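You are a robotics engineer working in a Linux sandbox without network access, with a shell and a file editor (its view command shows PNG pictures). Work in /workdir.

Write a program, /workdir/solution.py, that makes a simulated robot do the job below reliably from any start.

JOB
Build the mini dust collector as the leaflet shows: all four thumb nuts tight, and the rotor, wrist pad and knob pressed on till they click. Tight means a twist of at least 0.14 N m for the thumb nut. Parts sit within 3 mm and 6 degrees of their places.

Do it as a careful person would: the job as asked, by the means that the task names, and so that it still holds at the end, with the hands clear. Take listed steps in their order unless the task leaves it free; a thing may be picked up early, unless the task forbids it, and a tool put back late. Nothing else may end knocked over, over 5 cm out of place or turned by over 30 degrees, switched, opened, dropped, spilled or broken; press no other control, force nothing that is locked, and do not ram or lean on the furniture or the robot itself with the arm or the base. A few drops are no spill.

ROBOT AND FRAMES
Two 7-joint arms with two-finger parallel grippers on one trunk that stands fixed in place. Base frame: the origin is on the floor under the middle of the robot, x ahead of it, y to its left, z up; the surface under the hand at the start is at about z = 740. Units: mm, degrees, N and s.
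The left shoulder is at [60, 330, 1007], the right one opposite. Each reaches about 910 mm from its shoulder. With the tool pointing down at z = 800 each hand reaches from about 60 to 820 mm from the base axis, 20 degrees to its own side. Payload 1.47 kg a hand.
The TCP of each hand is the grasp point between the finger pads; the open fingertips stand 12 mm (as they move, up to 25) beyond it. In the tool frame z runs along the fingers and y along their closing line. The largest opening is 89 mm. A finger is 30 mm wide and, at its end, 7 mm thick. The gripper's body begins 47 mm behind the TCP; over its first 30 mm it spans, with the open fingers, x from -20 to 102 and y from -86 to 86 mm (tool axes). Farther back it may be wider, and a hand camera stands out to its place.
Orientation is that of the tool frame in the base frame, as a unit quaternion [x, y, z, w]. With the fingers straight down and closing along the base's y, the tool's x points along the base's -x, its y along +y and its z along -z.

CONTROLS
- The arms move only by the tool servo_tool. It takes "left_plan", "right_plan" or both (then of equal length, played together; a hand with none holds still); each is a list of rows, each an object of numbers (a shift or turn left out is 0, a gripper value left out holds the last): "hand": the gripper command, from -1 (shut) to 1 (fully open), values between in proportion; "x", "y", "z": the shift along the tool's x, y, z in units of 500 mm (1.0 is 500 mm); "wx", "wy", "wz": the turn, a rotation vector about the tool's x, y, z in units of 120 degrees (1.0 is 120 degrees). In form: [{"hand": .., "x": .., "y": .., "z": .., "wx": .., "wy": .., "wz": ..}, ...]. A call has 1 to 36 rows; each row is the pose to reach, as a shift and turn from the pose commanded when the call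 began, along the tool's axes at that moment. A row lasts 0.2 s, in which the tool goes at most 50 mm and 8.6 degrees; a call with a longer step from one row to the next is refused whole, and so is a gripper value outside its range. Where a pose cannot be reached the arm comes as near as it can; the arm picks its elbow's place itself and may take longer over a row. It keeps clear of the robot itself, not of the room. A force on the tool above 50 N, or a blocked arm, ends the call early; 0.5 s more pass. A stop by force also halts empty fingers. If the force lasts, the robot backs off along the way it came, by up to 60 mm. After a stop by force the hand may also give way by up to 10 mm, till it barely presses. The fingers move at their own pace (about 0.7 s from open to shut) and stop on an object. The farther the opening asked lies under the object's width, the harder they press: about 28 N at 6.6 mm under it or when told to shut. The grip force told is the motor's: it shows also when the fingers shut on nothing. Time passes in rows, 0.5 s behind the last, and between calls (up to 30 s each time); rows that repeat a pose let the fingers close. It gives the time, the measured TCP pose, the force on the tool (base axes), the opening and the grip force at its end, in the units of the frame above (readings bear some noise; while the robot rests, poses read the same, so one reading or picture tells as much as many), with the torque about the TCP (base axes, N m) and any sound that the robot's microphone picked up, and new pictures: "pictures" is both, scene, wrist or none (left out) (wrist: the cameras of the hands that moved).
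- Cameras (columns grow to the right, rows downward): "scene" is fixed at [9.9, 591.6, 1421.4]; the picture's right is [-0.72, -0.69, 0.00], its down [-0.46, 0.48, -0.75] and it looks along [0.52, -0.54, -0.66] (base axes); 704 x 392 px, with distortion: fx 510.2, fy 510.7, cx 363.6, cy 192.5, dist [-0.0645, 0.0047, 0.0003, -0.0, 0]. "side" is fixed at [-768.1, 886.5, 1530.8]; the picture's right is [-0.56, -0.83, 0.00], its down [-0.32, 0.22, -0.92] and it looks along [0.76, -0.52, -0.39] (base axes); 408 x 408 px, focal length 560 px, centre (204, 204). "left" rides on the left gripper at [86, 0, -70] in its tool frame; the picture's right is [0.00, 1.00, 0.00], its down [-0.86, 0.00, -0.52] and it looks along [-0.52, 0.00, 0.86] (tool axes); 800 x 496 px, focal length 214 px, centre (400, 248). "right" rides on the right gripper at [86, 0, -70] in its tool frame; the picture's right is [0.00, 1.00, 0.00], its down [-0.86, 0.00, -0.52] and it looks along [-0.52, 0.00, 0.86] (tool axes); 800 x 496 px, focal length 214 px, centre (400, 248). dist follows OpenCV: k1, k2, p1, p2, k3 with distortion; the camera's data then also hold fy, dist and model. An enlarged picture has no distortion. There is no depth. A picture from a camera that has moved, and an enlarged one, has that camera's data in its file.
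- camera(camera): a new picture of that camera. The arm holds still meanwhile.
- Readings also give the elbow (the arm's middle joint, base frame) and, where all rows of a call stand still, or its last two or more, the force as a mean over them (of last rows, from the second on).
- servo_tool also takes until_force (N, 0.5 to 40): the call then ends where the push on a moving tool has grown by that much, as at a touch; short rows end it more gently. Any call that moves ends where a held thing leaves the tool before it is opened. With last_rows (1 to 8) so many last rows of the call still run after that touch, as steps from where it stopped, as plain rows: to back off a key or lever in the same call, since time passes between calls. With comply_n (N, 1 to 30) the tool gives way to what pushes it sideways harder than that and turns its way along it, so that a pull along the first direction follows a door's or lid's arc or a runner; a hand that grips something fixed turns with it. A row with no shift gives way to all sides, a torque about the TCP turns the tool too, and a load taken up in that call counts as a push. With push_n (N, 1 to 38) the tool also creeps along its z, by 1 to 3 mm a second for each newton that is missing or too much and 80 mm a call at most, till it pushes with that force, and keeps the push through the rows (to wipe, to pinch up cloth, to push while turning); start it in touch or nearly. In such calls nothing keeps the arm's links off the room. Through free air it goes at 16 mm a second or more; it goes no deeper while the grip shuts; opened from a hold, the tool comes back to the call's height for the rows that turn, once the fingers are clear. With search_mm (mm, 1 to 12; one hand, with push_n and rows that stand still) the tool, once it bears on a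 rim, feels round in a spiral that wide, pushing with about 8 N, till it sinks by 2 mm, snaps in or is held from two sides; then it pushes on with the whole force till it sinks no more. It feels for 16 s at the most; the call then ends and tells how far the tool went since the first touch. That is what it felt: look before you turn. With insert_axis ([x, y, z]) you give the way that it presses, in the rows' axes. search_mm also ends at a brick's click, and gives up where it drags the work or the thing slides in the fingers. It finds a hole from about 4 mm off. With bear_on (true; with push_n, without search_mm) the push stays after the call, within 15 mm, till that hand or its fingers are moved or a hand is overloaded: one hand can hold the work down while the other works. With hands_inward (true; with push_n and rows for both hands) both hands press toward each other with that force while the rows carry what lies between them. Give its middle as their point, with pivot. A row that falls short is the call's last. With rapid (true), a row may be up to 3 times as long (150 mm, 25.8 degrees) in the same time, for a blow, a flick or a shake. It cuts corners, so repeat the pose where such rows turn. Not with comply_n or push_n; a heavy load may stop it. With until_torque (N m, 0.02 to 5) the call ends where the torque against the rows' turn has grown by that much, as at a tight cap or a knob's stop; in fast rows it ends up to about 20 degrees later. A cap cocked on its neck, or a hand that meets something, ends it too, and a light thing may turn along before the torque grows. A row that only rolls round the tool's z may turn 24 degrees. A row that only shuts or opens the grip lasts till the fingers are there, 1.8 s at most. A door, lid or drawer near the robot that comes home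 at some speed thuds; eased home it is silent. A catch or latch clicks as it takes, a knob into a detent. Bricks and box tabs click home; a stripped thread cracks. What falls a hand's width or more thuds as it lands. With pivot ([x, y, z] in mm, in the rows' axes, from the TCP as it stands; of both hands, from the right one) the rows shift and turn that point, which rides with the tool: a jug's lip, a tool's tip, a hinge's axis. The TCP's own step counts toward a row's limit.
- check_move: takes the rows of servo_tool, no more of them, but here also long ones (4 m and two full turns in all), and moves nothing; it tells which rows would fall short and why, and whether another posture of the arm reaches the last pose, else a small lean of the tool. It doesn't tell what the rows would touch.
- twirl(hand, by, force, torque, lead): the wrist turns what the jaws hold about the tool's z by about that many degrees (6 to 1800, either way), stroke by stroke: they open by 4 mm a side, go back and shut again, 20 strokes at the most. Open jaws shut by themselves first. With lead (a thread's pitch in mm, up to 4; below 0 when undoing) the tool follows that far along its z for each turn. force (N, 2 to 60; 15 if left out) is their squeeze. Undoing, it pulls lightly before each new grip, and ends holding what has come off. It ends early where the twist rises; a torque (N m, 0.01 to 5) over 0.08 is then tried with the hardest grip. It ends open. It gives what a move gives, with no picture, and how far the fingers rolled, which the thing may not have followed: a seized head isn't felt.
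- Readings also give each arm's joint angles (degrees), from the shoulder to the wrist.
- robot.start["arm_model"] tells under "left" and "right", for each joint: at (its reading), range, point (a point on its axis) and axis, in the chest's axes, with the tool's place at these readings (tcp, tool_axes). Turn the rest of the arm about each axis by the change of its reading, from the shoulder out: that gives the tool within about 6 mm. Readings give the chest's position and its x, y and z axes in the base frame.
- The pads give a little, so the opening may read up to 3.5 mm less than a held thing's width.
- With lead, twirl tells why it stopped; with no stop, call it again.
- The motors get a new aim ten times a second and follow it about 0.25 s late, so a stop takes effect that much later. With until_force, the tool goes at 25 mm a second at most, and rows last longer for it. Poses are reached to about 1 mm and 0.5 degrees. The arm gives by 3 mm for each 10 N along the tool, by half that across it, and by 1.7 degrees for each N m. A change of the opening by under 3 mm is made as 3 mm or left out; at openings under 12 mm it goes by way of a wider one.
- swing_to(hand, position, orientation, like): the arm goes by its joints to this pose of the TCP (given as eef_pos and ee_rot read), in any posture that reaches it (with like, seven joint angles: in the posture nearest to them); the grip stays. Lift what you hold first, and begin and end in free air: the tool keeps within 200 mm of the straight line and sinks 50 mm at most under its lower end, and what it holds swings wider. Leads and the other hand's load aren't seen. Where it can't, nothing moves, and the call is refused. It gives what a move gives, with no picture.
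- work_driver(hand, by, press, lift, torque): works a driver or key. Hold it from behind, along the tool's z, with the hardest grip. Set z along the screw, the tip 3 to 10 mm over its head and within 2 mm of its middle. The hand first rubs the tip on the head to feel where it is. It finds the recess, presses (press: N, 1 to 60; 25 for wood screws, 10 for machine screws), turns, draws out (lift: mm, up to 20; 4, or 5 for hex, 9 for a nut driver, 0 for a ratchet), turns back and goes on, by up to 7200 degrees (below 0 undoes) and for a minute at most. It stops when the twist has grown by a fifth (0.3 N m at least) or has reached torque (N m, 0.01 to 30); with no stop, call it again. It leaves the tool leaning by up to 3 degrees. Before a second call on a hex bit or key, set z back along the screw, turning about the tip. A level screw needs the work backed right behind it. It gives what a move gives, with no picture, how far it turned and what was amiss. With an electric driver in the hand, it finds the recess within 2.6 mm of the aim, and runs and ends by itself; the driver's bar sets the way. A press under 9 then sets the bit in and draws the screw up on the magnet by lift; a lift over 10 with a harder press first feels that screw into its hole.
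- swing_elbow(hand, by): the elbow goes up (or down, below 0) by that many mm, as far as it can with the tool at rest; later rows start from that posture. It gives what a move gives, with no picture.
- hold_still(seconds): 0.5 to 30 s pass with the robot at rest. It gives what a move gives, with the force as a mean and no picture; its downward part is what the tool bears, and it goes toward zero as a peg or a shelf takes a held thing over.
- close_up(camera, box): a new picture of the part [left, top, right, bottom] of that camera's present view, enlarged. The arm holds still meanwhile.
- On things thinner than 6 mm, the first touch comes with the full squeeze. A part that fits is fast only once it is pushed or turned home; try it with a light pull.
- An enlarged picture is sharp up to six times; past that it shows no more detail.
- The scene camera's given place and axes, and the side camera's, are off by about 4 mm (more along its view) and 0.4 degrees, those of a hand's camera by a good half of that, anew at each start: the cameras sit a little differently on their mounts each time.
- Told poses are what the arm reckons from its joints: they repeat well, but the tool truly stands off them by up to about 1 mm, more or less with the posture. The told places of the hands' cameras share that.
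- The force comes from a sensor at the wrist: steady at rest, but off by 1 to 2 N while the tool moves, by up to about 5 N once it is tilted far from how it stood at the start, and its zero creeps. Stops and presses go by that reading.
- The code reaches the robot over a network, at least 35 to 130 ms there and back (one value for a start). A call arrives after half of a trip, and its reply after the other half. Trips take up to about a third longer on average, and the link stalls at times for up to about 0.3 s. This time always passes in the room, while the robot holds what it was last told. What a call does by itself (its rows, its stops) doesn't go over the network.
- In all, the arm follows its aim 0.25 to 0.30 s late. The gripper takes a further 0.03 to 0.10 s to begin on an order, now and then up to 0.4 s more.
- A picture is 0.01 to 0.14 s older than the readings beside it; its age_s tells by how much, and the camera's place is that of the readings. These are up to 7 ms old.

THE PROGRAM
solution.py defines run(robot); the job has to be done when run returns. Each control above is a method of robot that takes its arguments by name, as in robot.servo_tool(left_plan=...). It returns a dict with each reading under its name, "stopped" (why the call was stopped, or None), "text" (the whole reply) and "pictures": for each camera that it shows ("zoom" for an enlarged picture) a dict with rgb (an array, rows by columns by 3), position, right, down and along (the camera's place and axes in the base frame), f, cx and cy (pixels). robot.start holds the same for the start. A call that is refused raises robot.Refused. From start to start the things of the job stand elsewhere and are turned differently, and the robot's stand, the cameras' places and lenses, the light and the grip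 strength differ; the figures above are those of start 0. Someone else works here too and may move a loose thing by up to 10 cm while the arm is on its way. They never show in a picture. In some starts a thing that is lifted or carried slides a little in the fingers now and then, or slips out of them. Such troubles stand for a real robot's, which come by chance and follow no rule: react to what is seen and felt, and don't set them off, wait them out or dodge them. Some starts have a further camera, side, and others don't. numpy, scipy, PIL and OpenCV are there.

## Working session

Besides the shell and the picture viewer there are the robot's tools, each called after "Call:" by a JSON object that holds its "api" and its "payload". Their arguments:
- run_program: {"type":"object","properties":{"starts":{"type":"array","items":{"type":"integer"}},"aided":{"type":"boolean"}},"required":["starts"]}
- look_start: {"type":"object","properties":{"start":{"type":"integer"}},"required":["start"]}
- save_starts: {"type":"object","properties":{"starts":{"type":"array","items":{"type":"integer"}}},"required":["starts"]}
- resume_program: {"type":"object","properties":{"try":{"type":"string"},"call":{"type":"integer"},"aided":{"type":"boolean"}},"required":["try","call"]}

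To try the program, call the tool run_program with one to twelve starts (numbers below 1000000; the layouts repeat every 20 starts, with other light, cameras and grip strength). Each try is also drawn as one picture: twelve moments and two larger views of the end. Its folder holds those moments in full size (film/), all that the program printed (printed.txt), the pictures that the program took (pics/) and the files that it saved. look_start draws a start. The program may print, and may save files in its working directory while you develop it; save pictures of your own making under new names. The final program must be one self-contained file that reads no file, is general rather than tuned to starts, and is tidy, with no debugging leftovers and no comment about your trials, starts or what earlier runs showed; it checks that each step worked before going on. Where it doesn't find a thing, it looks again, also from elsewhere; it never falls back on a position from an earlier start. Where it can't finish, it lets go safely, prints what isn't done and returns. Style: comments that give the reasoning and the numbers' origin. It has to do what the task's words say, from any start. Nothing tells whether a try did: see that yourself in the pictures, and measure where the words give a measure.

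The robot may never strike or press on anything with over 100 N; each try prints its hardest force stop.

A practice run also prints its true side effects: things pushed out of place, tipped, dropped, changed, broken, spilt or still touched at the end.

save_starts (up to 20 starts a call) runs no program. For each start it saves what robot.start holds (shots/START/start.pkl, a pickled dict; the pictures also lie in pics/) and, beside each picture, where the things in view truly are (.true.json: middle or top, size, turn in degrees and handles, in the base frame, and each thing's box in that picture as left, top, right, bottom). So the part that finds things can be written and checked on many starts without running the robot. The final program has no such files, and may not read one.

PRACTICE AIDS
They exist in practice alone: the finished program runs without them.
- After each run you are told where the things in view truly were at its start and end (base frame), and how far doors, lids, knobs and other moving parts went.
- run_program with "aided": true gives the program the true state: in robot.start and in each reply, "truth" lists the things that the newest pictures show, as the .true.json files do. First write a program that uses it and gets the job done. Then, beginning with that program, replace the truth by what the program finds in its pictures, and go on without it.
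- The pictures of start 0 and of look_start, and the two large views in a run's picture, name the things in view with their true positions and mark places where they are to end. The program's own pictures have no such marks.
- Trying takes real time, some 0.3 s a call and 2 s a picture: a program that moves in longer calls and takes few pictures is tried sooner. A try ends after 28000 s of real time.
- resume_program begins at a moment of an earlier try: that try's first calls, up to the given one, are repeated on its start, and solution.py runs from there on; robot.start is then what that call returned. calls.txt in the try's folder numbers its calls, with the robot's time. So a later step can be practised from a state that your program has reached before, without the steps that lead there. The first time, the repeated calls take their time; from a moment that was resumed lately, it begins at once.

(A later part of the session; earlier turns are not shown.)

```bash
cd /workdir; wc -l src/*.py; ls runs | tail -30
```

```text
    24 src/00_head.py
    70 src/10_geom.py
   202 src/20_shapes.py
   207 src/30_vision.py
   192 src/40_arm.py
    82 src/50_scene.py
   209 src/55_find.py
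    76 src/60_motion.py
   277 src/70_plan.py
   498 src/80_build.py
    50 src/dev_log.py
    40 src/dev_trace.py
    43 src/ex1.py
    59 src/ex2.py
    87 src/ex3.py
    22 src/ex4.py
    56 src/ex_lib.py
  2194 total
009_start116
009_start117
010_start123
010_start137
011_start121
011_start122
011_start124
011_start126
011_start127
011_start128
011_start129
011_start131
011_start132
011_start133
011_start134
011_start139
012_start200
012_start215
013_start200
013_start215
014_start201
014_start202
014_start203
014_start207
014_start208
014_start211
014_start213
014_start214
014_start217
014_start219
```

```bash
cd /workdir; cat src/00_head.py src/10_geom.py src/40_arm.py
```

```text
"""Build the mini dust collector in the order of its leaflet.

The leaflet's steps: 1 base, 2 four dampers on the studs, 3 fan frame, 4 four thumb nuts,
5 rotor, 6 cover (its deck over the power block), 7 filter, 8 grille (both with their
middle bar along the box), 9 knob and wrist pad.

Everything is found with the hand cameras. Colour tells roughly where a part lies; its pose
comes from fitting the edges of its measured shape to enlarged pictures. A part is measured
again in the fingers, set in by feel, and then checked in its place.

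Units are mm, degrees, N and N m. A pose is a 4 x 4 matrix.
"""
import itertools
from functools import cached_property, lru_cache

import cv2
import numpy as np
from scipy.spatial import ConvexHull
from scipy.spatial.transform import Rotation


class Trouble(Exception):
    """An attempt did not work; it may be tried again."""


# ---------------------------------------------------------------- geometry

inv = np.linalg.inv
norm = np.linalg.norm


def shift(x=0.0, y=0.0, z=0.0):
    pose = np.eye(4)
    pose[:3, 3] = x, y, z
    return pose


def turn(x=0.0, y=0.0, z=0.0):
    """The turn by a rotation vector."""
    pose = np.eye(4)
    pose[:3, :3] = cv2.Rodrigues(np.radians([x, y, z]))[0]
    return pose


def apply(pose, points):
    return np.asarray(points, float) @ pose[:3, :3].T + pose[:3, 3]


def unit(vectors):
    return vectors / np.maximum(norm(vectors, axis=-1, keepdims=True), 1e-9)


def wrap(angle):
    return (angle + 180) % 360 - 180


def bearing(vector):
    return np.degrees(np.arctan2(vector[1], vector[0]))


def rotvec(pose):
    return Rotation.from_matrix(pose[:3, :3]).as_rotvec(degrees=True)


def yaw_of(pose):
    """The turn about the vertical, read off the y axis (a hand's closing line)."""
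    return wrap(bearing(pose[:3, 1]) - 90)


def tilt_of(pose):
    return np.degrees(np.arccos(np.clip(pose[2, 2], -1, 1)))


def raised(pose, by):
    return shift(z=by) @ pose


def level(pose):
    return shift(*pose[:3, 3]) @ turn(z=yaw_of(pose))


def about(point, motion):
    return shift(*point) @ motion @ shift(*-np.asarray(point))


def grid(*axes):
    return np.stack(np.meshgrid(*axes, indexing="ij"), -1).reshape(-1, len(axes))


def steps(limit, step):
    """Values from -limit to limit, zero among them."""
    count = int(limit / step + 1e-6)
    return np.arange(-count, count + 1) * step



# ---------------------------------------------------------------- arms

WIDEST = 88.8
# From the arm model. The wrist joint lies behind the TCP and to one side of the tool's axis.
UPPER_ARM, FOREARM, FOREARM_CRANK = 297.7, 351.2, np.radians(12.7)
WRIST_BEHIND, WRIST_ASIDE = 247.0, 76.0
# Planned poses keep 12 mm from the full stretch, and 25 degrees from the last joint's limit.
ARM_FOLD, ARM_SPAN, WIDEST_ROLL = 175, UPPER_ARM + FOREARM - 12, 150
STROKE_END = 120


def down(point, yaw=0.0, pitch=0.0):
    """The tool pointing down. At yaw 0 its camera looks ahead; a pitch raises the camera's side."""
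    return shift(*point) @ turn(z=yaw) @ turn(y=180 + pitch)


def between(start, goal, step=45.0, full_turns=0):
    """Poses from a start to a goal, each within a row's reach of the one before."""
    swing = wrap(yaw_of(goal) - yaw_of(start)) + 360 * full_turns
    lean = rotvec(inv(turn(z=swing) @ start) @ goal)
    way = goal[:3, 3] - start[:3, 3]
    count = int(max(norm(way) / step, np.hypot(swing, 1.3 * norm(lean)) / 8)) + 1
    return [shift(*t * way) @ about(start[:3, 3], turn(z=t * swing)) @ start @ turn(*t * lean)
            for t in np.arange(1, count + 1) / count]


class Link:
    """Makes the robot's calls, keeps its newest readings and counts the clicks that it hears."""

    def __init__(self, robot):
        self.robot = robot
        self.readings = robot.start
        self.clicks = 0

    def call(self, control, **arguments):
        self.readings = getattr(self.robot, control)(**arguments)
        self.clicks += any(sound in str(self.readings.get("heard")) for sound in ("snap", "click"))
        return self.readings


class Arm:
    def __init__(self, link, side):
        self.link, self.side = link, side
        self.sign = 1 if side == "left" else -1
        start = link.robot.start
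        self.shoulder = np.add(start["chest position"], np.array([60, 330 * self.sign, 0])
                               @ np.array(start["chest axes"]))
        self.height_error = 0.0
        self.aim = self.pose
        self.mount = TOLD_MOUNT
        self.load = self.hold = None
        self.easy_joints = self.read("joint angles")

    def read(self, name):
        return np.array(self.link.readings[f"{self.side}_{name}"], float)

    @property
    def pose(self):
        pose = shift(*self.read("eef_pos"))
        pose[:3, :3] = Rotation.from_quat(self.read("ee_rot")).as_matrix()
        return raised(pose, -self.height_error)

    @property
    def gap(self):
        return float(np.clip(self.read("finger_gap"), 0, WIDEST))

    @property
    def grips(self):
        """Whether something is between the fingers; all the parts are over 10 mm wide."""
        return self.gap > 7 and self.read("grip_force") > 1.2

    def surface(self, gap):
        """Points on the hand and on what it holds, in the tool frame."""
        held = [apply(self.hold, self.load.shape.surface)] if self.load else []
        return np.vstack([hand_shape(round(gap)).surface, WRIST.surface, *held])

    def outward(self, point):
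        return bearing(np.asarray(point) - self.shoulder)

    def posture(self, pose):
        """With the elbow up: the span to the wrist, the wrist's bend (as a sine) and its roll."""
        axis = pose[:3, 2]
        behind = apply(pose, (0, 0, -WRIST_BEHIND)) - self.shoulder
        forearm = unit(behind)
        for _ in range(3):
            aside = unit(forearm - axis * (axis @ forearm))
            wrist = behind - WRIST_ASIDE * aside
            span = norm(wrist)
            cosine = (FOREARM ** 2 + span ** 2 - UPPER_ARM ** 2) / (2 * FOREARM * span)
            slope = np.arcsin(wrist[2] / span) - np.arccos(min(cosine, 1)) - FOREARM_CRANK
            out = unit(wrist[:2])
            forearm = np.append(out * np.cos(slope), np.sin(slope))
        bend = axis @ np.append(out * np.sin(slope), -np.cos(slope))
        return span, bend, bearing(aside @ pose[:3, :3])

    def roll(self, pose):
        """About the last joint's angle at a pose: zero with the camera on the far side."""
        return self.posture(pose)[2]

    def strain(self, pose):
        """0 for an easy pose, growing toward the arm's limits, and infinite beyond them."""
        span, bend, roll = self.posture(pose)
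        if not ARM_FOLD < span < ARM_SPAN or bend < 0.1 or abs(roll) > WIDEST_ROLL:
            return np.inf
        return max(0, span - ARM_SPAN + 30) / 30 + max(0, abs(roll) - WIDEST_ROLL + 30) / 60

    def path(self, goal, step=45.0, start=None):
        """Poses on the straight way to a goal, turning the way that the last joint can go."""
        if start is None:
            start, joint = self.aim, self.sign * self.read("joint angles")[6]
            roll = joint + wrap(self.roll(start) - joint)
        else:
            roll = self.roll(start)
        swing = wrap(yaw_of(goal) - yaw_of(start))
        return between(start, goal, step, round((self.roll(goal) - roll - swing) / 360))

    def play(self, poses, gap=None, **options):
        """One servo call through the poses. Returns why it was stopped, or None."""
        rows = []
        for pose in poses:
            change = inv(self.aim) @ pose
            values = np.concatenate([change[:3, 3] / 500, rotvec(change) / 120]).round(7)
            rows.append(dict(zip(("x", "y", "z", "wx", "wy", "wz"), values.tolist())))
            if gap is not None:
                rows[-1]["hand"] = float(np.clip(2 * gap / WIDEST - 1, -1, 1))
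        stopped = self.link.call("servo_tool", **{self.side + "_plan": rows}, **options)["stopped"]
        # The commanded pose isn't told; readings scatter round it, so it's drawn halfway to them.
        miss = inv(poses[-1]) @ self.pose
        if not stopped and "push_n" not in options and max(norm(miss[:3, 3]), norm(rotvec(miss))) > 8:
            stopped = "it fell short"
        self.aim = poses[-1] @ shift(*miss[:3, 3] / 2) @ turn(*rotvec(miss) / 2)
        if stopped or "push_n" in options:
            self.aim = self.pose
        return stopped

    def follow(self, poses, gap=None):
        # Twenty rows turn less than half a turn, so their rotation vectors are unambiguous.
        for first in range(0, len(poses), 20):
            stopped = self.play(between(self.aim, poses[first]) + poses[first + 1:first + 20], gap)
            if stopped:
                raise Trouble(f"the {self.side} arm was stopped: {stopped}")

    def move(self, goal, step=45.0, gap=None):
        self.follow(self.path(goal, step) + [goal], gap)

    def feel(self, goal, force=4, step=5):
        """Go slowly toward a goal till something is touched. Returns how far short the hand is."""
        poses = self.path(goal, step)
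        for first in range(0, len(poses), 36):
            if self.play(poses[first:first + 36], until_force=force):
                break
        return norm((self.pose - goal)[:3, 3])

    def settle(self, goal):
        """Come to a near pose exactly. The arm ignores tiny moves, so it goes by way of a rise."""
        for _ in range(3):
            if norm((self.pose - goal)[:2, 3]) < 0.4 and norm(rotvec(inv(goal) @ self.pose)) < 0.7:
                break
            self.follow([raised(goal, 2), goal, goal])

    def spin(self, angle, **options):
        """Roll about the tool's axis, clockwise from above; such rows may turn 24 degrees."""
        angles = np.linspace(0, angle, int(abs(angle) / 23.9) + 2)[1:]
        return self.play([self.aim @ turn(z=each) for each in angles], **options)

    def grip(self, gap):
        self.play([self.aim] * 2, gap)

    def look(self, point=None, radius=None):
        """A picture from the hand camera: all of its view, or enlarged round a point."""
        robot, hand = self.link.robot, (self.pose[:3, 3], self.mount, self.gap)
        if point is None:
            return View(robot.camera(camera=self.side)["pictures"][self.side], *hand)
        seen = apply(inv(self.pose @ self.mount), point)
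        centre = PICTURE_SIZE / 2 + FOCAL_LENGTH * seen[:2] / seen[2]
        # An enlargement past six times shows no more.
        half = max(FOCAL_LENGTH * radius * norm(seen) / seen[2] ** 2, PICTURE_SIZE[1] / 12)
        centre = np.clip(centre, 20, PICTURE_SIZE - 20)
        part = np.clip([centre - half, centre + half], 0, PICTURE_SIZE).astype(int).ravel().tolist()
        return View(robot.close_up(camera=self.side, box=part)["pictures"]["zoom"], *hand)

    def calibrate(self):
        """Find the camera's place on the hand from the fingers' outlines at two openings."""
        views = []
        for gap in (WIDEST, 45, 18):
            self.grip(gap)
            reply = self.link.robot.close_up(camera=self.side, box=[260, 262, 540, 436])
            views.append(FingerView(reply["pictures"]["zoom"], self.gap))
        self.mount, share = mount_from_fingers(views)
        return share
```

```bash
cd /workdir; cat src/50_scene.py src/60_motion.py src/70_plan.py
```

```text
# ---------------------------------------------------------------- what is on the table

TABLE = 740.0
# The map covers all that the arms can reach, and the leaflet, in cells of 1 mm.
MAP_CORNER, MAP_SIZE = np.array([150, -850]), np.array([950, 1600])


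class Thing:
    def __init__(self, kind, pose):
        self.kind, self.shape, self.pose = kind, SHAPES[kind], pose
        self.built_in = self.measured = False

    @property
    def middle(self):
        return apply(self.pose, self.shape.middle)


def disc(radius):
    return cv2.getStructuringElement(cv2.MORPH_ELLIPSE, (2 * round(radius) + 1,) * 2)


def paint(image, points, value):
    """Fill the hull of some points on the map."""
    corners = np.round(np.asarray(points)[:, 1::-1] - MAP_CORNER[::-1]).astype(np.int32)
    cv2.fillConvexPoly(image, cv2.convexHull(corners), value)


class Relief:
    """A map of heights over the table, to keep the hands clear of things."""

    def __init__(self, mats, things):
        heights = np.uint8(mats * MAT_HEIGHT)
        bodies = [apply(thing.pose, body.points + body.rounding * np.sign(body.points - body.middle))
                  for thing in things for body in thing.shape.solids]
        for points in sorted(bodies, key=lambda p: p[:, 2].max()):
            paint(heights, points, int(np.clip(round(points[:, 2].max() - TABLE), 0, 255)))
        self.widened = {0: heights}

    def headroom(self, points, margin):
        """How far the points stay above everything that lies within a margin of them sideways."""
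        if margin not in self.widened:
            self.widened[margin] = cv2.dilate(self.widened[0], disc(margin))
        cells = np.clip(np.round(points[:, :2] - MAP_CORNER), 0, MAP_SIZE - 1).astype(int)
        return (points[:, 2] - TABLE - self.widened[margin][cells[:, 0], cells[:, 1]]).min()


class Scene:
    def __init__(self):
        self.things = []
        self.mats = np.zeros(MAP_SIZE, np.uint8)
        self.bare = np.zeros(MAP_SIZE, np.uint8)
        self.failed_lines = []
        self.false_finds = []

    def of_kind(self, kind):
        return [thing for thing in self.things if thing.kind == kind]

    def loose(self, kind):
        return [thing for thing in self.of_kind(kind) if not thing.built_in]

    def others(self, than):
        return [thing for thing in self.things if thing is not than]

    @property
    def work(self):
        """The part by which the assembly is found: the base, and later the cover that hides it."""
        return next(thing for kind in ("cover", "base") for thing in self.of_kind(kind) if thing.built_in)

    def move_work(self, pose):
        motion = pose @ inv(self.work.pose)
        for thing in self.things:
            if thing.built_in:
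                thing.pose = motion @ thing.pose

    def lies_on_work(self, thing):
        place = apply(inv(self.work.pose), thing.middle)
        return (np.abs(place[:2]) < self.work.shape.size[:2] / 2).all()

    def relief(self, without=None):
        return Relief(self.mats, self.others(without))


# ---------------------------------------------------------------- moving among the things

# Someone may have moved a loose thing, so an empty hand stays above the tallest (the cover,
# 80 mm). A load stays just above the lower ones (the rotor, 34 mm): it has less far to fall.
EMPTY_HEIGHT, CARRY_HEIGHT = TABLE + 88, TABLE + 38


def upright(arm, pose):
    """A strongly pitched hand is straightened to travel, which keeps the wrist from flipping."""
    if tilt_of(pose) > 152:
        return pose
    under_wrist = (*apply(pose, (0, 0, -WRIST_BEHIND))[:2], pose[2, 3])
    return min((down(point, yaw_of(pose)) for point in (pose[:3, 3], under_wrist)),
               key=lambda each: max(arm.posture(each)[0], ARM_SPAN - 30))


def travel(scene, arm, goal, gap=None):
    """Take a hand to the free air over a pose, by the lowest of a few ways round the things."""
    relief, start = scene.relief(arm.load), arm.aim
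    points = arm.surface(arm.gap)
    if gap is not None:
        points = np.vstack([points, hand_shape(round(gap)).surface])
    first, last = upright(arm, start), upright(arm, goal)
    halfway = (start[:3, 3] + goal[:3, 3]) / 2
    best = (np.inf, None)
    for spot in (None, start[:3, 3], goal[:3, 3], halfway - [120, 0, 0], halfway - [240, 0, 0]):
        turning = [] if spot is None else [shift(*spot - p[:3, 3]) @ p for p in (first, last)]
        poses = [start]
        for stop in (first, *turning, last, goal):
            if not np.allclose(stop, poses[-1]):
                poses += arm.path(stop, 22, poses[-1] if len(poses) > 1 else None)
        heights = []
        for pose in poses:
            placed = apply(pose, points)
            spare = min(relief.headroom(placed, 14) - 12,
                        placed[:, 2].min() - (CARRY_HEIGHT if arm.load else EMPTY_HEIGHT))
            heights.append(pose[2, 3] - (spare if arm.load else min(spare, 0)))
        # The arm cuts corners, so it rises a step early and sinks a step late.
        heights = [max(heights[max(i - 1, 0):i + 2]) for i in range(len(poses))]
        poses = [raised(pose, z - pose[2, 3]) for pose, z in zip(poses, heights)]
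        span, _, roll = np.array([arm.posture(pose) for pose in poses]).T
        beyond = max(0, span.max() - ARM_SPAN, ARM_FOLD - span.min(), abs(roll).max() - WIDEST_ROLL)
        cost = max(heights) + len(poses) + 30 * beyond
        if cost < best[0]:
            best = (cost, poses)
    rows = [start]
    for pose in best[1]:
        for row in between(rows[-1], pose, 25):
            # An empty hand may take two short steps in one row.
            joined = inv(rows[-2]) @ row if len(rows) > 1 and not arm.load else None
            if joined is not None and norm(joined[:3, 3]) < 48 and norm(rotvec(joined)) < 8 and \
                    unit((row - rows[-1])[:3, 3]) @ unit((rows[-1] - rows[-2])[:3, 3]) > 0.9:
                rows.pop()
            rows.append(row)
    arm.follow(rows[1:] + rows[-1:], gap)


def viewpoints(scene, arm, point, radius):
    """Two poses side by side whose camera sees round a point past the fingers, and their cost."""
    relief, points = scene.relief(), arm.surface(WIDEST)
    distance = max(175, 2.1 * radius)
    choices = []
    for yaw, (slant, pitch) in itertools.product(range(0, 360, 20),
                                                 ((18, 0), (30, -10), (45, -22), (5, 20))):
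        eye = distance * np.array([-np.sin(np.radians(slant)), 0, np.cos(np.radians(slant))])
        poses = [down(apply(shift(*point) @ turn(z=yaw), eye + [0, side * 0.33 * distance, 0]), yaw, pitch)
                 @ shift(*-TOLD_MOUNT[:3, 3]) for side in BOTH]
        cost = sum(map(arm.strain, poses)) + abs(pitch) / 6
        if np.isfinite(cost):
            choices.append((cost + abs(arm.roll(poses[0]) - arm.roll(arm.aim)) / 200, poses))
    for cost, poses in sorted(choices, key=lambda choice: choice[0]):
        if all(relief.headroom(apply(pose, points), 14) > 12 for pose in poses):
            return cost, sorted(poses, key=lambda pose: norm((pose - arm.aim)[:3, 3]))
    return np.inf, []


# ---------------------------------------------------------------- the steps, and how to hold each part

class Step:
    """A part goes onto a host, a part that is there before it.

    seat is the place of its foot in the host's axes. Counted up from the seat, mouth is the
    height at which it would land if it missed, and it has gone on once it is below inside.
    pitch is the most that the hand may lean on it.
    """

    def __init__(self, name, kind, host, seat, mouth, inside, pitch):
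        self.name, self.kind, self.host, self.seat = name, kind, host, shift(*seat)
        self.mouth, self.inside, self.pitch = mouth, inside, pitch
        self.seats = [self.seat @ turn(z=yaw) for yaw in range(0, 360, SYMMETRY[kind] or 15)]
        # A damper is let go halfway down its stud, clear of the base's lips, and slides home.
        self.release = 20 if kind == "damper" else 0

    def height(self, pose):
        """How high a part's foot is over the seat, given its pose there; a box's at its highest side."""
        half = SHAPES[self.kind].size / 2 * bool(SYMMETRY[self.kind])
        return pose[2, 3] + np.abs(pose[2, :2] * half[:2]).max()


STEPS = [
    *[Step(f"damper {n}", "damper", "base", (*stud, 12), 42, 28, 45) for n, stud in enumerate(STUDS, 1)],
    Step("fan frame", "frame", "base", (0, FAN_Y, 24), 30, 3, 16),
    *[Step(f"thumb nut {n}", "nut", "base", (*stud, 44), 10, 8, 0) for n, stud in enumerate(STUDS, 1)],
    Step("rotor", "rotor", "frame", (0, 0, 4), 16, 9, 0),
    Step("cover", "cover", "base", (0, 0, 9), 7, 3, 8),
    Step("filter", "filter", "cover", (0, FAN_Y, 55), 16, 3, 16),
    Step("grille", "grille", "cover", (0, FAN_Y, 68), 3, 2, 16),
    Step("knob", "knob", "cover", (48, -64, 71), 9, 6, 0),
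    Step("wrist pad", "pad", "cover", (-18, -64, 71.7), 6.3, 4.5, 0),
]
FASTENED = ("nut", "rotor", "knob", "pad")


def all_round(width):
    return [(yaw, width) for yaw in range(0, 180, 15)]


# For each part: the point between the pads, how far the fingertips reach past it, and the
# closing lines (as turns from the part's y) with the part's width along each.
GRIPS = {
    "base": ((0, -58.8, 17), 5, [(90, 67)]),
    "damper": ((0, 0, 6), 4, all_round(16)),
    "frame": ((0, 0, 10), 5, all_round(25)),
    "nut": ((0, 0, 10), 6, all_round(22)),
    "rotor": ((0, 0, 22), 5.5, all_round(34)),
    "cover": ((0, -63.75, 64), 7, [(0, 57.5)]),
    "filter": ((0, 0, 8.5), 4.5, [(90, 12)]),
    "grille": ((0, 0, 10), 5, [(90, 12), (0, 28)]),
    "knob": ((0, 0, 8), 5, all_round(24)),
    "pad": ((0, 0, 8), 5, [(0, 30), (90, 84)]),
}


class Grasp:
    """A way to hold a part; tool is the hand's pose in the part's axes."""

    def __init__(self, point, overlap, yaw, width, pitch, offset):
        self.point, self.width, self.pitch, self.offset = point, width, pitch, offset
        self.tool = down(point, yaw, pitch) @ shift(-offset, 0, overlap - fingertip(width))
        self.cost = abs(pitch) / 25 + abs(offset) / 7 + max(0, 5 - overlap) / 2 + width / 30

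    def suits(self, pitch):
        return abs(self.pitch) <= pitch and (pitch > 0 or self.offset == 0)


@lru_cache(maxsize=None)
def grasps_of(kind):
    point, overlap, lines = GRIPS[kind]
    if kind in (*SMALL, "pad"):
        # A fallen part is taken aslant, with a corner of the pads.
        ways = itertools.product((overlap, 3), steps(90, 15), (0, 5, -5, 9, -9, 11, -11))
    else:
        # The fingers' lower corner must stay off the part's own spokes, blades or plate.
        ways = [(overlap - 15 * abs(np.sin(np.radians(pitch))), pitch, 0) for pitch in steps(24, 8)]
    return sorted((Grasp(point, depth, yaw + half, width, pitch, offset) for depth, pitch, offset in ways
                   for yaw, width in lines for half in (0, 180)), key=lambda grasp: grasp.cost)


@lru_cache(maxsize=None)
def hand_surface(*gaps):
    return np.vstack([WRIST.surface] + [hand_shape(round(min(gap, WIDEST))).surface for gap in gaps])


def room(relief, tool, width):
    """How far the fingers can open at a pose, and a cost that grows as the room gets tight."""
    for cost, spare, margin in ((0, 14, 6), (0.5, 12, 2), (1.5, 7, 1)):
        if relief.headroom(apply(tool, hand_surface(width, width + spare)), margin) > 0.7:
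            return cost, min(width + spare, WIDEST)
    return np.inf, min(width + 7, WIDEST)


class Pick:
    """A grasp on a part where it lies; pose is the part's pose that the grasp is laid on."""

    def __init__(self, arm, thing, pose, grasp, opening, cost):
        self.arm, self.thing, self.pose, self.grasp = arm, thing, pose, grasp
        self.tool, self.opening, self.cost = pose @ grasp.tool, opening, cost


def picks(scene, arms, thing):
    """The good ways to pick a thing up, the best first. The first arm is a little preferred."""
    relief, poses, found, least = scene.relief(thing), [thing.pose], [], np.inf
    if not SYMMETRY[thing.kind]:
        # Of a round part's equal poses, take the one whose y is level.
        poses = [shift(*thing.pose[:3, 3]) @ turn(z=bearing(thing.pose[:3, 2])) @ turn(y=tilt_of(thing.pose))]
    if thing.kind == "damper":
        poses.append(poses[0] @ about(thing.shape.middle, turn(y=180)))
    for grasp, pose in itertools.product(grasps_of(thing.kind), poses):
        if grasp.cost > least + 1.5:
            break
        tool = pose @ grasp.tool
        lean, slant = np.degrees(np.arcsin(abs(tool[2, 1]) * 0.999)), 180 - tilt_of(tool)
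        tips = apply(tool, grid(15 * BOTH, grasp.width / 2 * BOTH, [fingertip(grasp.width)]))
        if lean > 24 or slant > 62 or relief.headroom(tips, 0) < 0:
            continue
        strains = [arm.strain(tool) + 0.3 * rank for rank, arm in enumerate(arms)]
        tight, opening = room(relief, tool, grasp.width) if min(strains) < np.inf else (np.inf, 0)
        cost = grasp.cost + tight + lean / 15 + slant / 40
        cost += sum(abs(tool[:3, 1] @ line) > 0.9 for line in scene.failed_lines)
        least = min(least, cost + min(strains))
        found += [Pick(arm, thing, pose, grasp, opening, cost + strain)
                  for arm, strain in zip(arms, strains) if cost + strain < np.inf]
    return sorted(found, key=lambda pick: pick.cost)


def best_seat(scene, relief, arm, step, grasp):
    """The cost and the turn with which an arm best sets a part in, if it holds it so."""
    host, best = scene.of_kind(step.host)[0].pose, (np.inf, None)
    for seat in step.seats:
        tool = raised(host @ seat @ grasp.tool, step.release)
        cost = arm.strain(tool) + abs(arm.roll(tool)) / 200
        if cost < best[0]:
            cost += room(relief, tool, grasp.width)[0]
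        if cost < best[0]:
            best = (cost, seat)
    return best


def plan_fitting(scene, step, choices, pitch):
    """The best pick after which a part can go straight into its place, and its seat; or None."""
    relief, best = scene.relief(choices[0].thing), (np.inf, None)
    for pick in [pick for pick in choices if pick.grasp.suits(pitch)][:150]:
        if pick.cost < best[0]:
            cost, seat = best_seat(scene, relief, pick.arm, step, pick.grasp)
            if pick.cost + cost < best[0]:
                best = (pick.cost + cost, (pick, seat))
    return best[1]


def free_spots(scene, thing, arms):
    """Flat free places for a thing that all these arms reach with ease, the nearest first."""
    taken = np.zeros(MAP_SIZE, np.uint8)
    for other in scene.things:
        if other is not thing:
            paint(taken, apply(other.pose, other.shape.corners), 1)
    # A part that is gripped from outside needs room for the open fingers.
    radius = thing.shape.radius
    roomy = cv2.distanceTransform(1 - taken, cv2.DIST_L2, 5) > max(radius + 12, 44)
    spots = []
    for ground, height in ((scene.bare, TABLE), (scene.mats, TABLE + MAT_HEIGHT)):
        flat = cv2.distanceTransform(ground, cv2.DIST_L2, 5) > radius + 14
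        spots += [np.append(MAP_CORNER + 20 * cell, height)
                  for cell in np.argwhere((flat & roomy)[::20, ::20])]
    spots = [spot for spot in spots if all(320 < norm((spot - arm.shoulder)[:2]) < 675 for arm in arms)]
    return sorted(spots, key=lambda spot: norm(spot - thing.middle))


def best_rest(relief, arm, thing, tool, width, stances, spots):
    """The cost and the hand's pose for putting a thing down; tool is the hand in its axes."""
    best = (np.inf, None)
    for (cost, stance), spot, yaw in itertools.product(stances, spots, range(0, 360, 20)):
        cost += norm(spot - thing.middle) / 400
        if cost >= best[0]:
            continue
        pose = shift(*spot) @ turn(z=yaw) @ stance @ shift(*-thing.shape.middle)
        hand = raised(pose, spot[2] - apply(pose, thing.shape.surface)[:, 2].min()) @ tool
        cost += arm.strain(hand) + abs(arm.roll(hand)) / 300
        if cost < best[0]:
            # A hand that leans far may have to let go a little above the ground.
            fall = max(0, 1 - relief.headroom(apply(hand, hand_surface(width, width + 12)), 6))
            if fall < 4 and cost + fall / 2 < best[0]:
                best = (cost + fall / 2, raised(hand, fall))
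    return best


def stances_of(thing):
    """Ways to put a thing down, with their costs: upright, or so nearly that it rocks upright."""
    tilts = {"damper": steps(30, 15), "nut": steps(10, 10), "knob": steps(30, 15)}.get(thing.kind, [0])
    return [(abs(tilt) / 15, tilt) for tilt in sorted(tilts, key=abs)]


def plan_shifting(scene, choices, takers):
    """The best pick and resting pose to stand a part where one of the takers gets a plain grip."""
    thing = choices[0].thing
    relief, best, tried = scene.relief(thing), (np.inf, None), set()
    spots = {arm: free_spots(scene, thing, [arm] if arm in takers else [arm, takers[0]])
             for arm in {pick.arm for pick in choices}}
    # From upside down or out of a corner it takes two goes: onto its side in the open, then upright.
    tilts = stances_of(thing) + [(6, 90), (6, -90)] * int(tilt_of(thing.pose) > 60)
    for pick in choices:
        grasp = pick.grasp
        alike = (pick.arm, grasp.pitch, grasp.offset, grasp.cost)
        if pick.cost >= best[0] or alike in tried:
            continue
        tried.add(alike)
        stances = [(cost, turn(*tilt * grasp.tool[:3, 1])) for cost, tilt in tilts]
        few = spots[pick.arm][:60:5]
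        cost, rest = best_rest(relief, pick.arm, thing, grasp.tool, grasp.width, stances, few)
        if pick.cost + cost < best[0]:
            best = (pick.cost + cost, (pick, rest))
    return best[1]


def plan_clearing(scene, arms, step, choices):
    """The pick and resting pose that bring a step's part to hand; if it's hemmed in, a neighbour's."""
    part, plain = scene.loose(step.kind)[0], min(grasps_of(step.kind), key=lambda grasp: grasp.cost)
    relief = Relief(scene.mats, [thing for thing in scene.things if thing not in scene.loose(step.kind)])
    takers = [arm for arm in arms if best_seat(scene, relief, arm, step, plain)[0] < np.inf]
    if not takers:
        raise Trouble("its place is out of reach")
    beside = [other for other in scene.others(part) if not other.built_in and other.kind in GRIPS
              and norm(other.middle - part.middle) < other.shape.radius + part.shape.radius + 30]
    beside.sort(key=lambda other: norm(other.middle - part.middle) - other.shape.radius)
    for found in itertools.chain(choices, (picks(scene, arms, other) for other in beside)):
        plan = found and plan_shifting(scene, found, takers)
        if plan:
            return plan
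    raise Trouble("there is no way to pick it up")


def plan_stroke(scene, arm, point):
    """Where a stroke of the wrist over a point begins, and how far it may turn clear of the leaflet."""
    relief, best, run = scene.relief(), [], []
    for roll in steps(STROKE_END, 12)[::-1]:
        pose = down(point, arm.outward(point) + 180 + roll)
        run = run + [pose] if relief.headroom(apply(pose, WRIST.surface), 14) > 12 else []
        best = max(best, run, key=len)
    if len(best) < 5:
        raise Trouble("there is no room to turn the hand")
    return best[0], 12 * (len(best) - 1)


def plan_press(scene, arm, point):
    """An easy pose straight over a point: the middle of a stroke."""
    wound, sweep = plan_stroke(scene, arm, point)
    return wound @ turn(z=sweep / 2)


def plan_pull(scene, arms):
    """How to slide the base so that its studs are in reach, if possible of the arm beside the nuts."""
    base, nuts = scene.of_kind("base")[0], scene.of_kind("nut")
    beside = min(arms, key=lambda arm: sum(norm(nut.middle - arm.shoulder) for nut in nuts))
    table = np.zeros(MAP_SIZE, np.uint8)
    paint(table, MAP_CORNER + np.argwhere(scene.bare), 1)
    inland = cv2.distanceTransform(table, cv2.DIST_L2, 5)
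    relief, rim = scene.relief(base), apply(base.pose, rectangle(70 * BOTH, 92.5 * BOTH, 3)[:, :3])
    studs = apply(base.pose, np.column_stack([STUDS, [75] * 4]))
    best = (np.inf, np.zeros(3))
    for heading in steps(40, 5):
        for length in range(0, 170, 10):
            way = apply(turn(z=heading), (-length, 0, 0))
            cells = tuple(np.int32((rim + way)[:, :2] - MAP_CORNER).T)
            if length and (relief.headroom(rim + way, 6) < 0 or inland[cells].min() < 15):
                break
            strains = {arm: np.array([arm.strain(down(stud, arm.outward(stud) + 180)) for stud in studs + way])
                       for arm in arms}
            cost = length / 100 + np.minimum(np.min([strain + 2 * (arm is not beside)
                                                     for arm, strain in strains.items()], axis=0), 50).sum()
            if cost < best[0]:
                best = (cost, way)
    return best[1]
```

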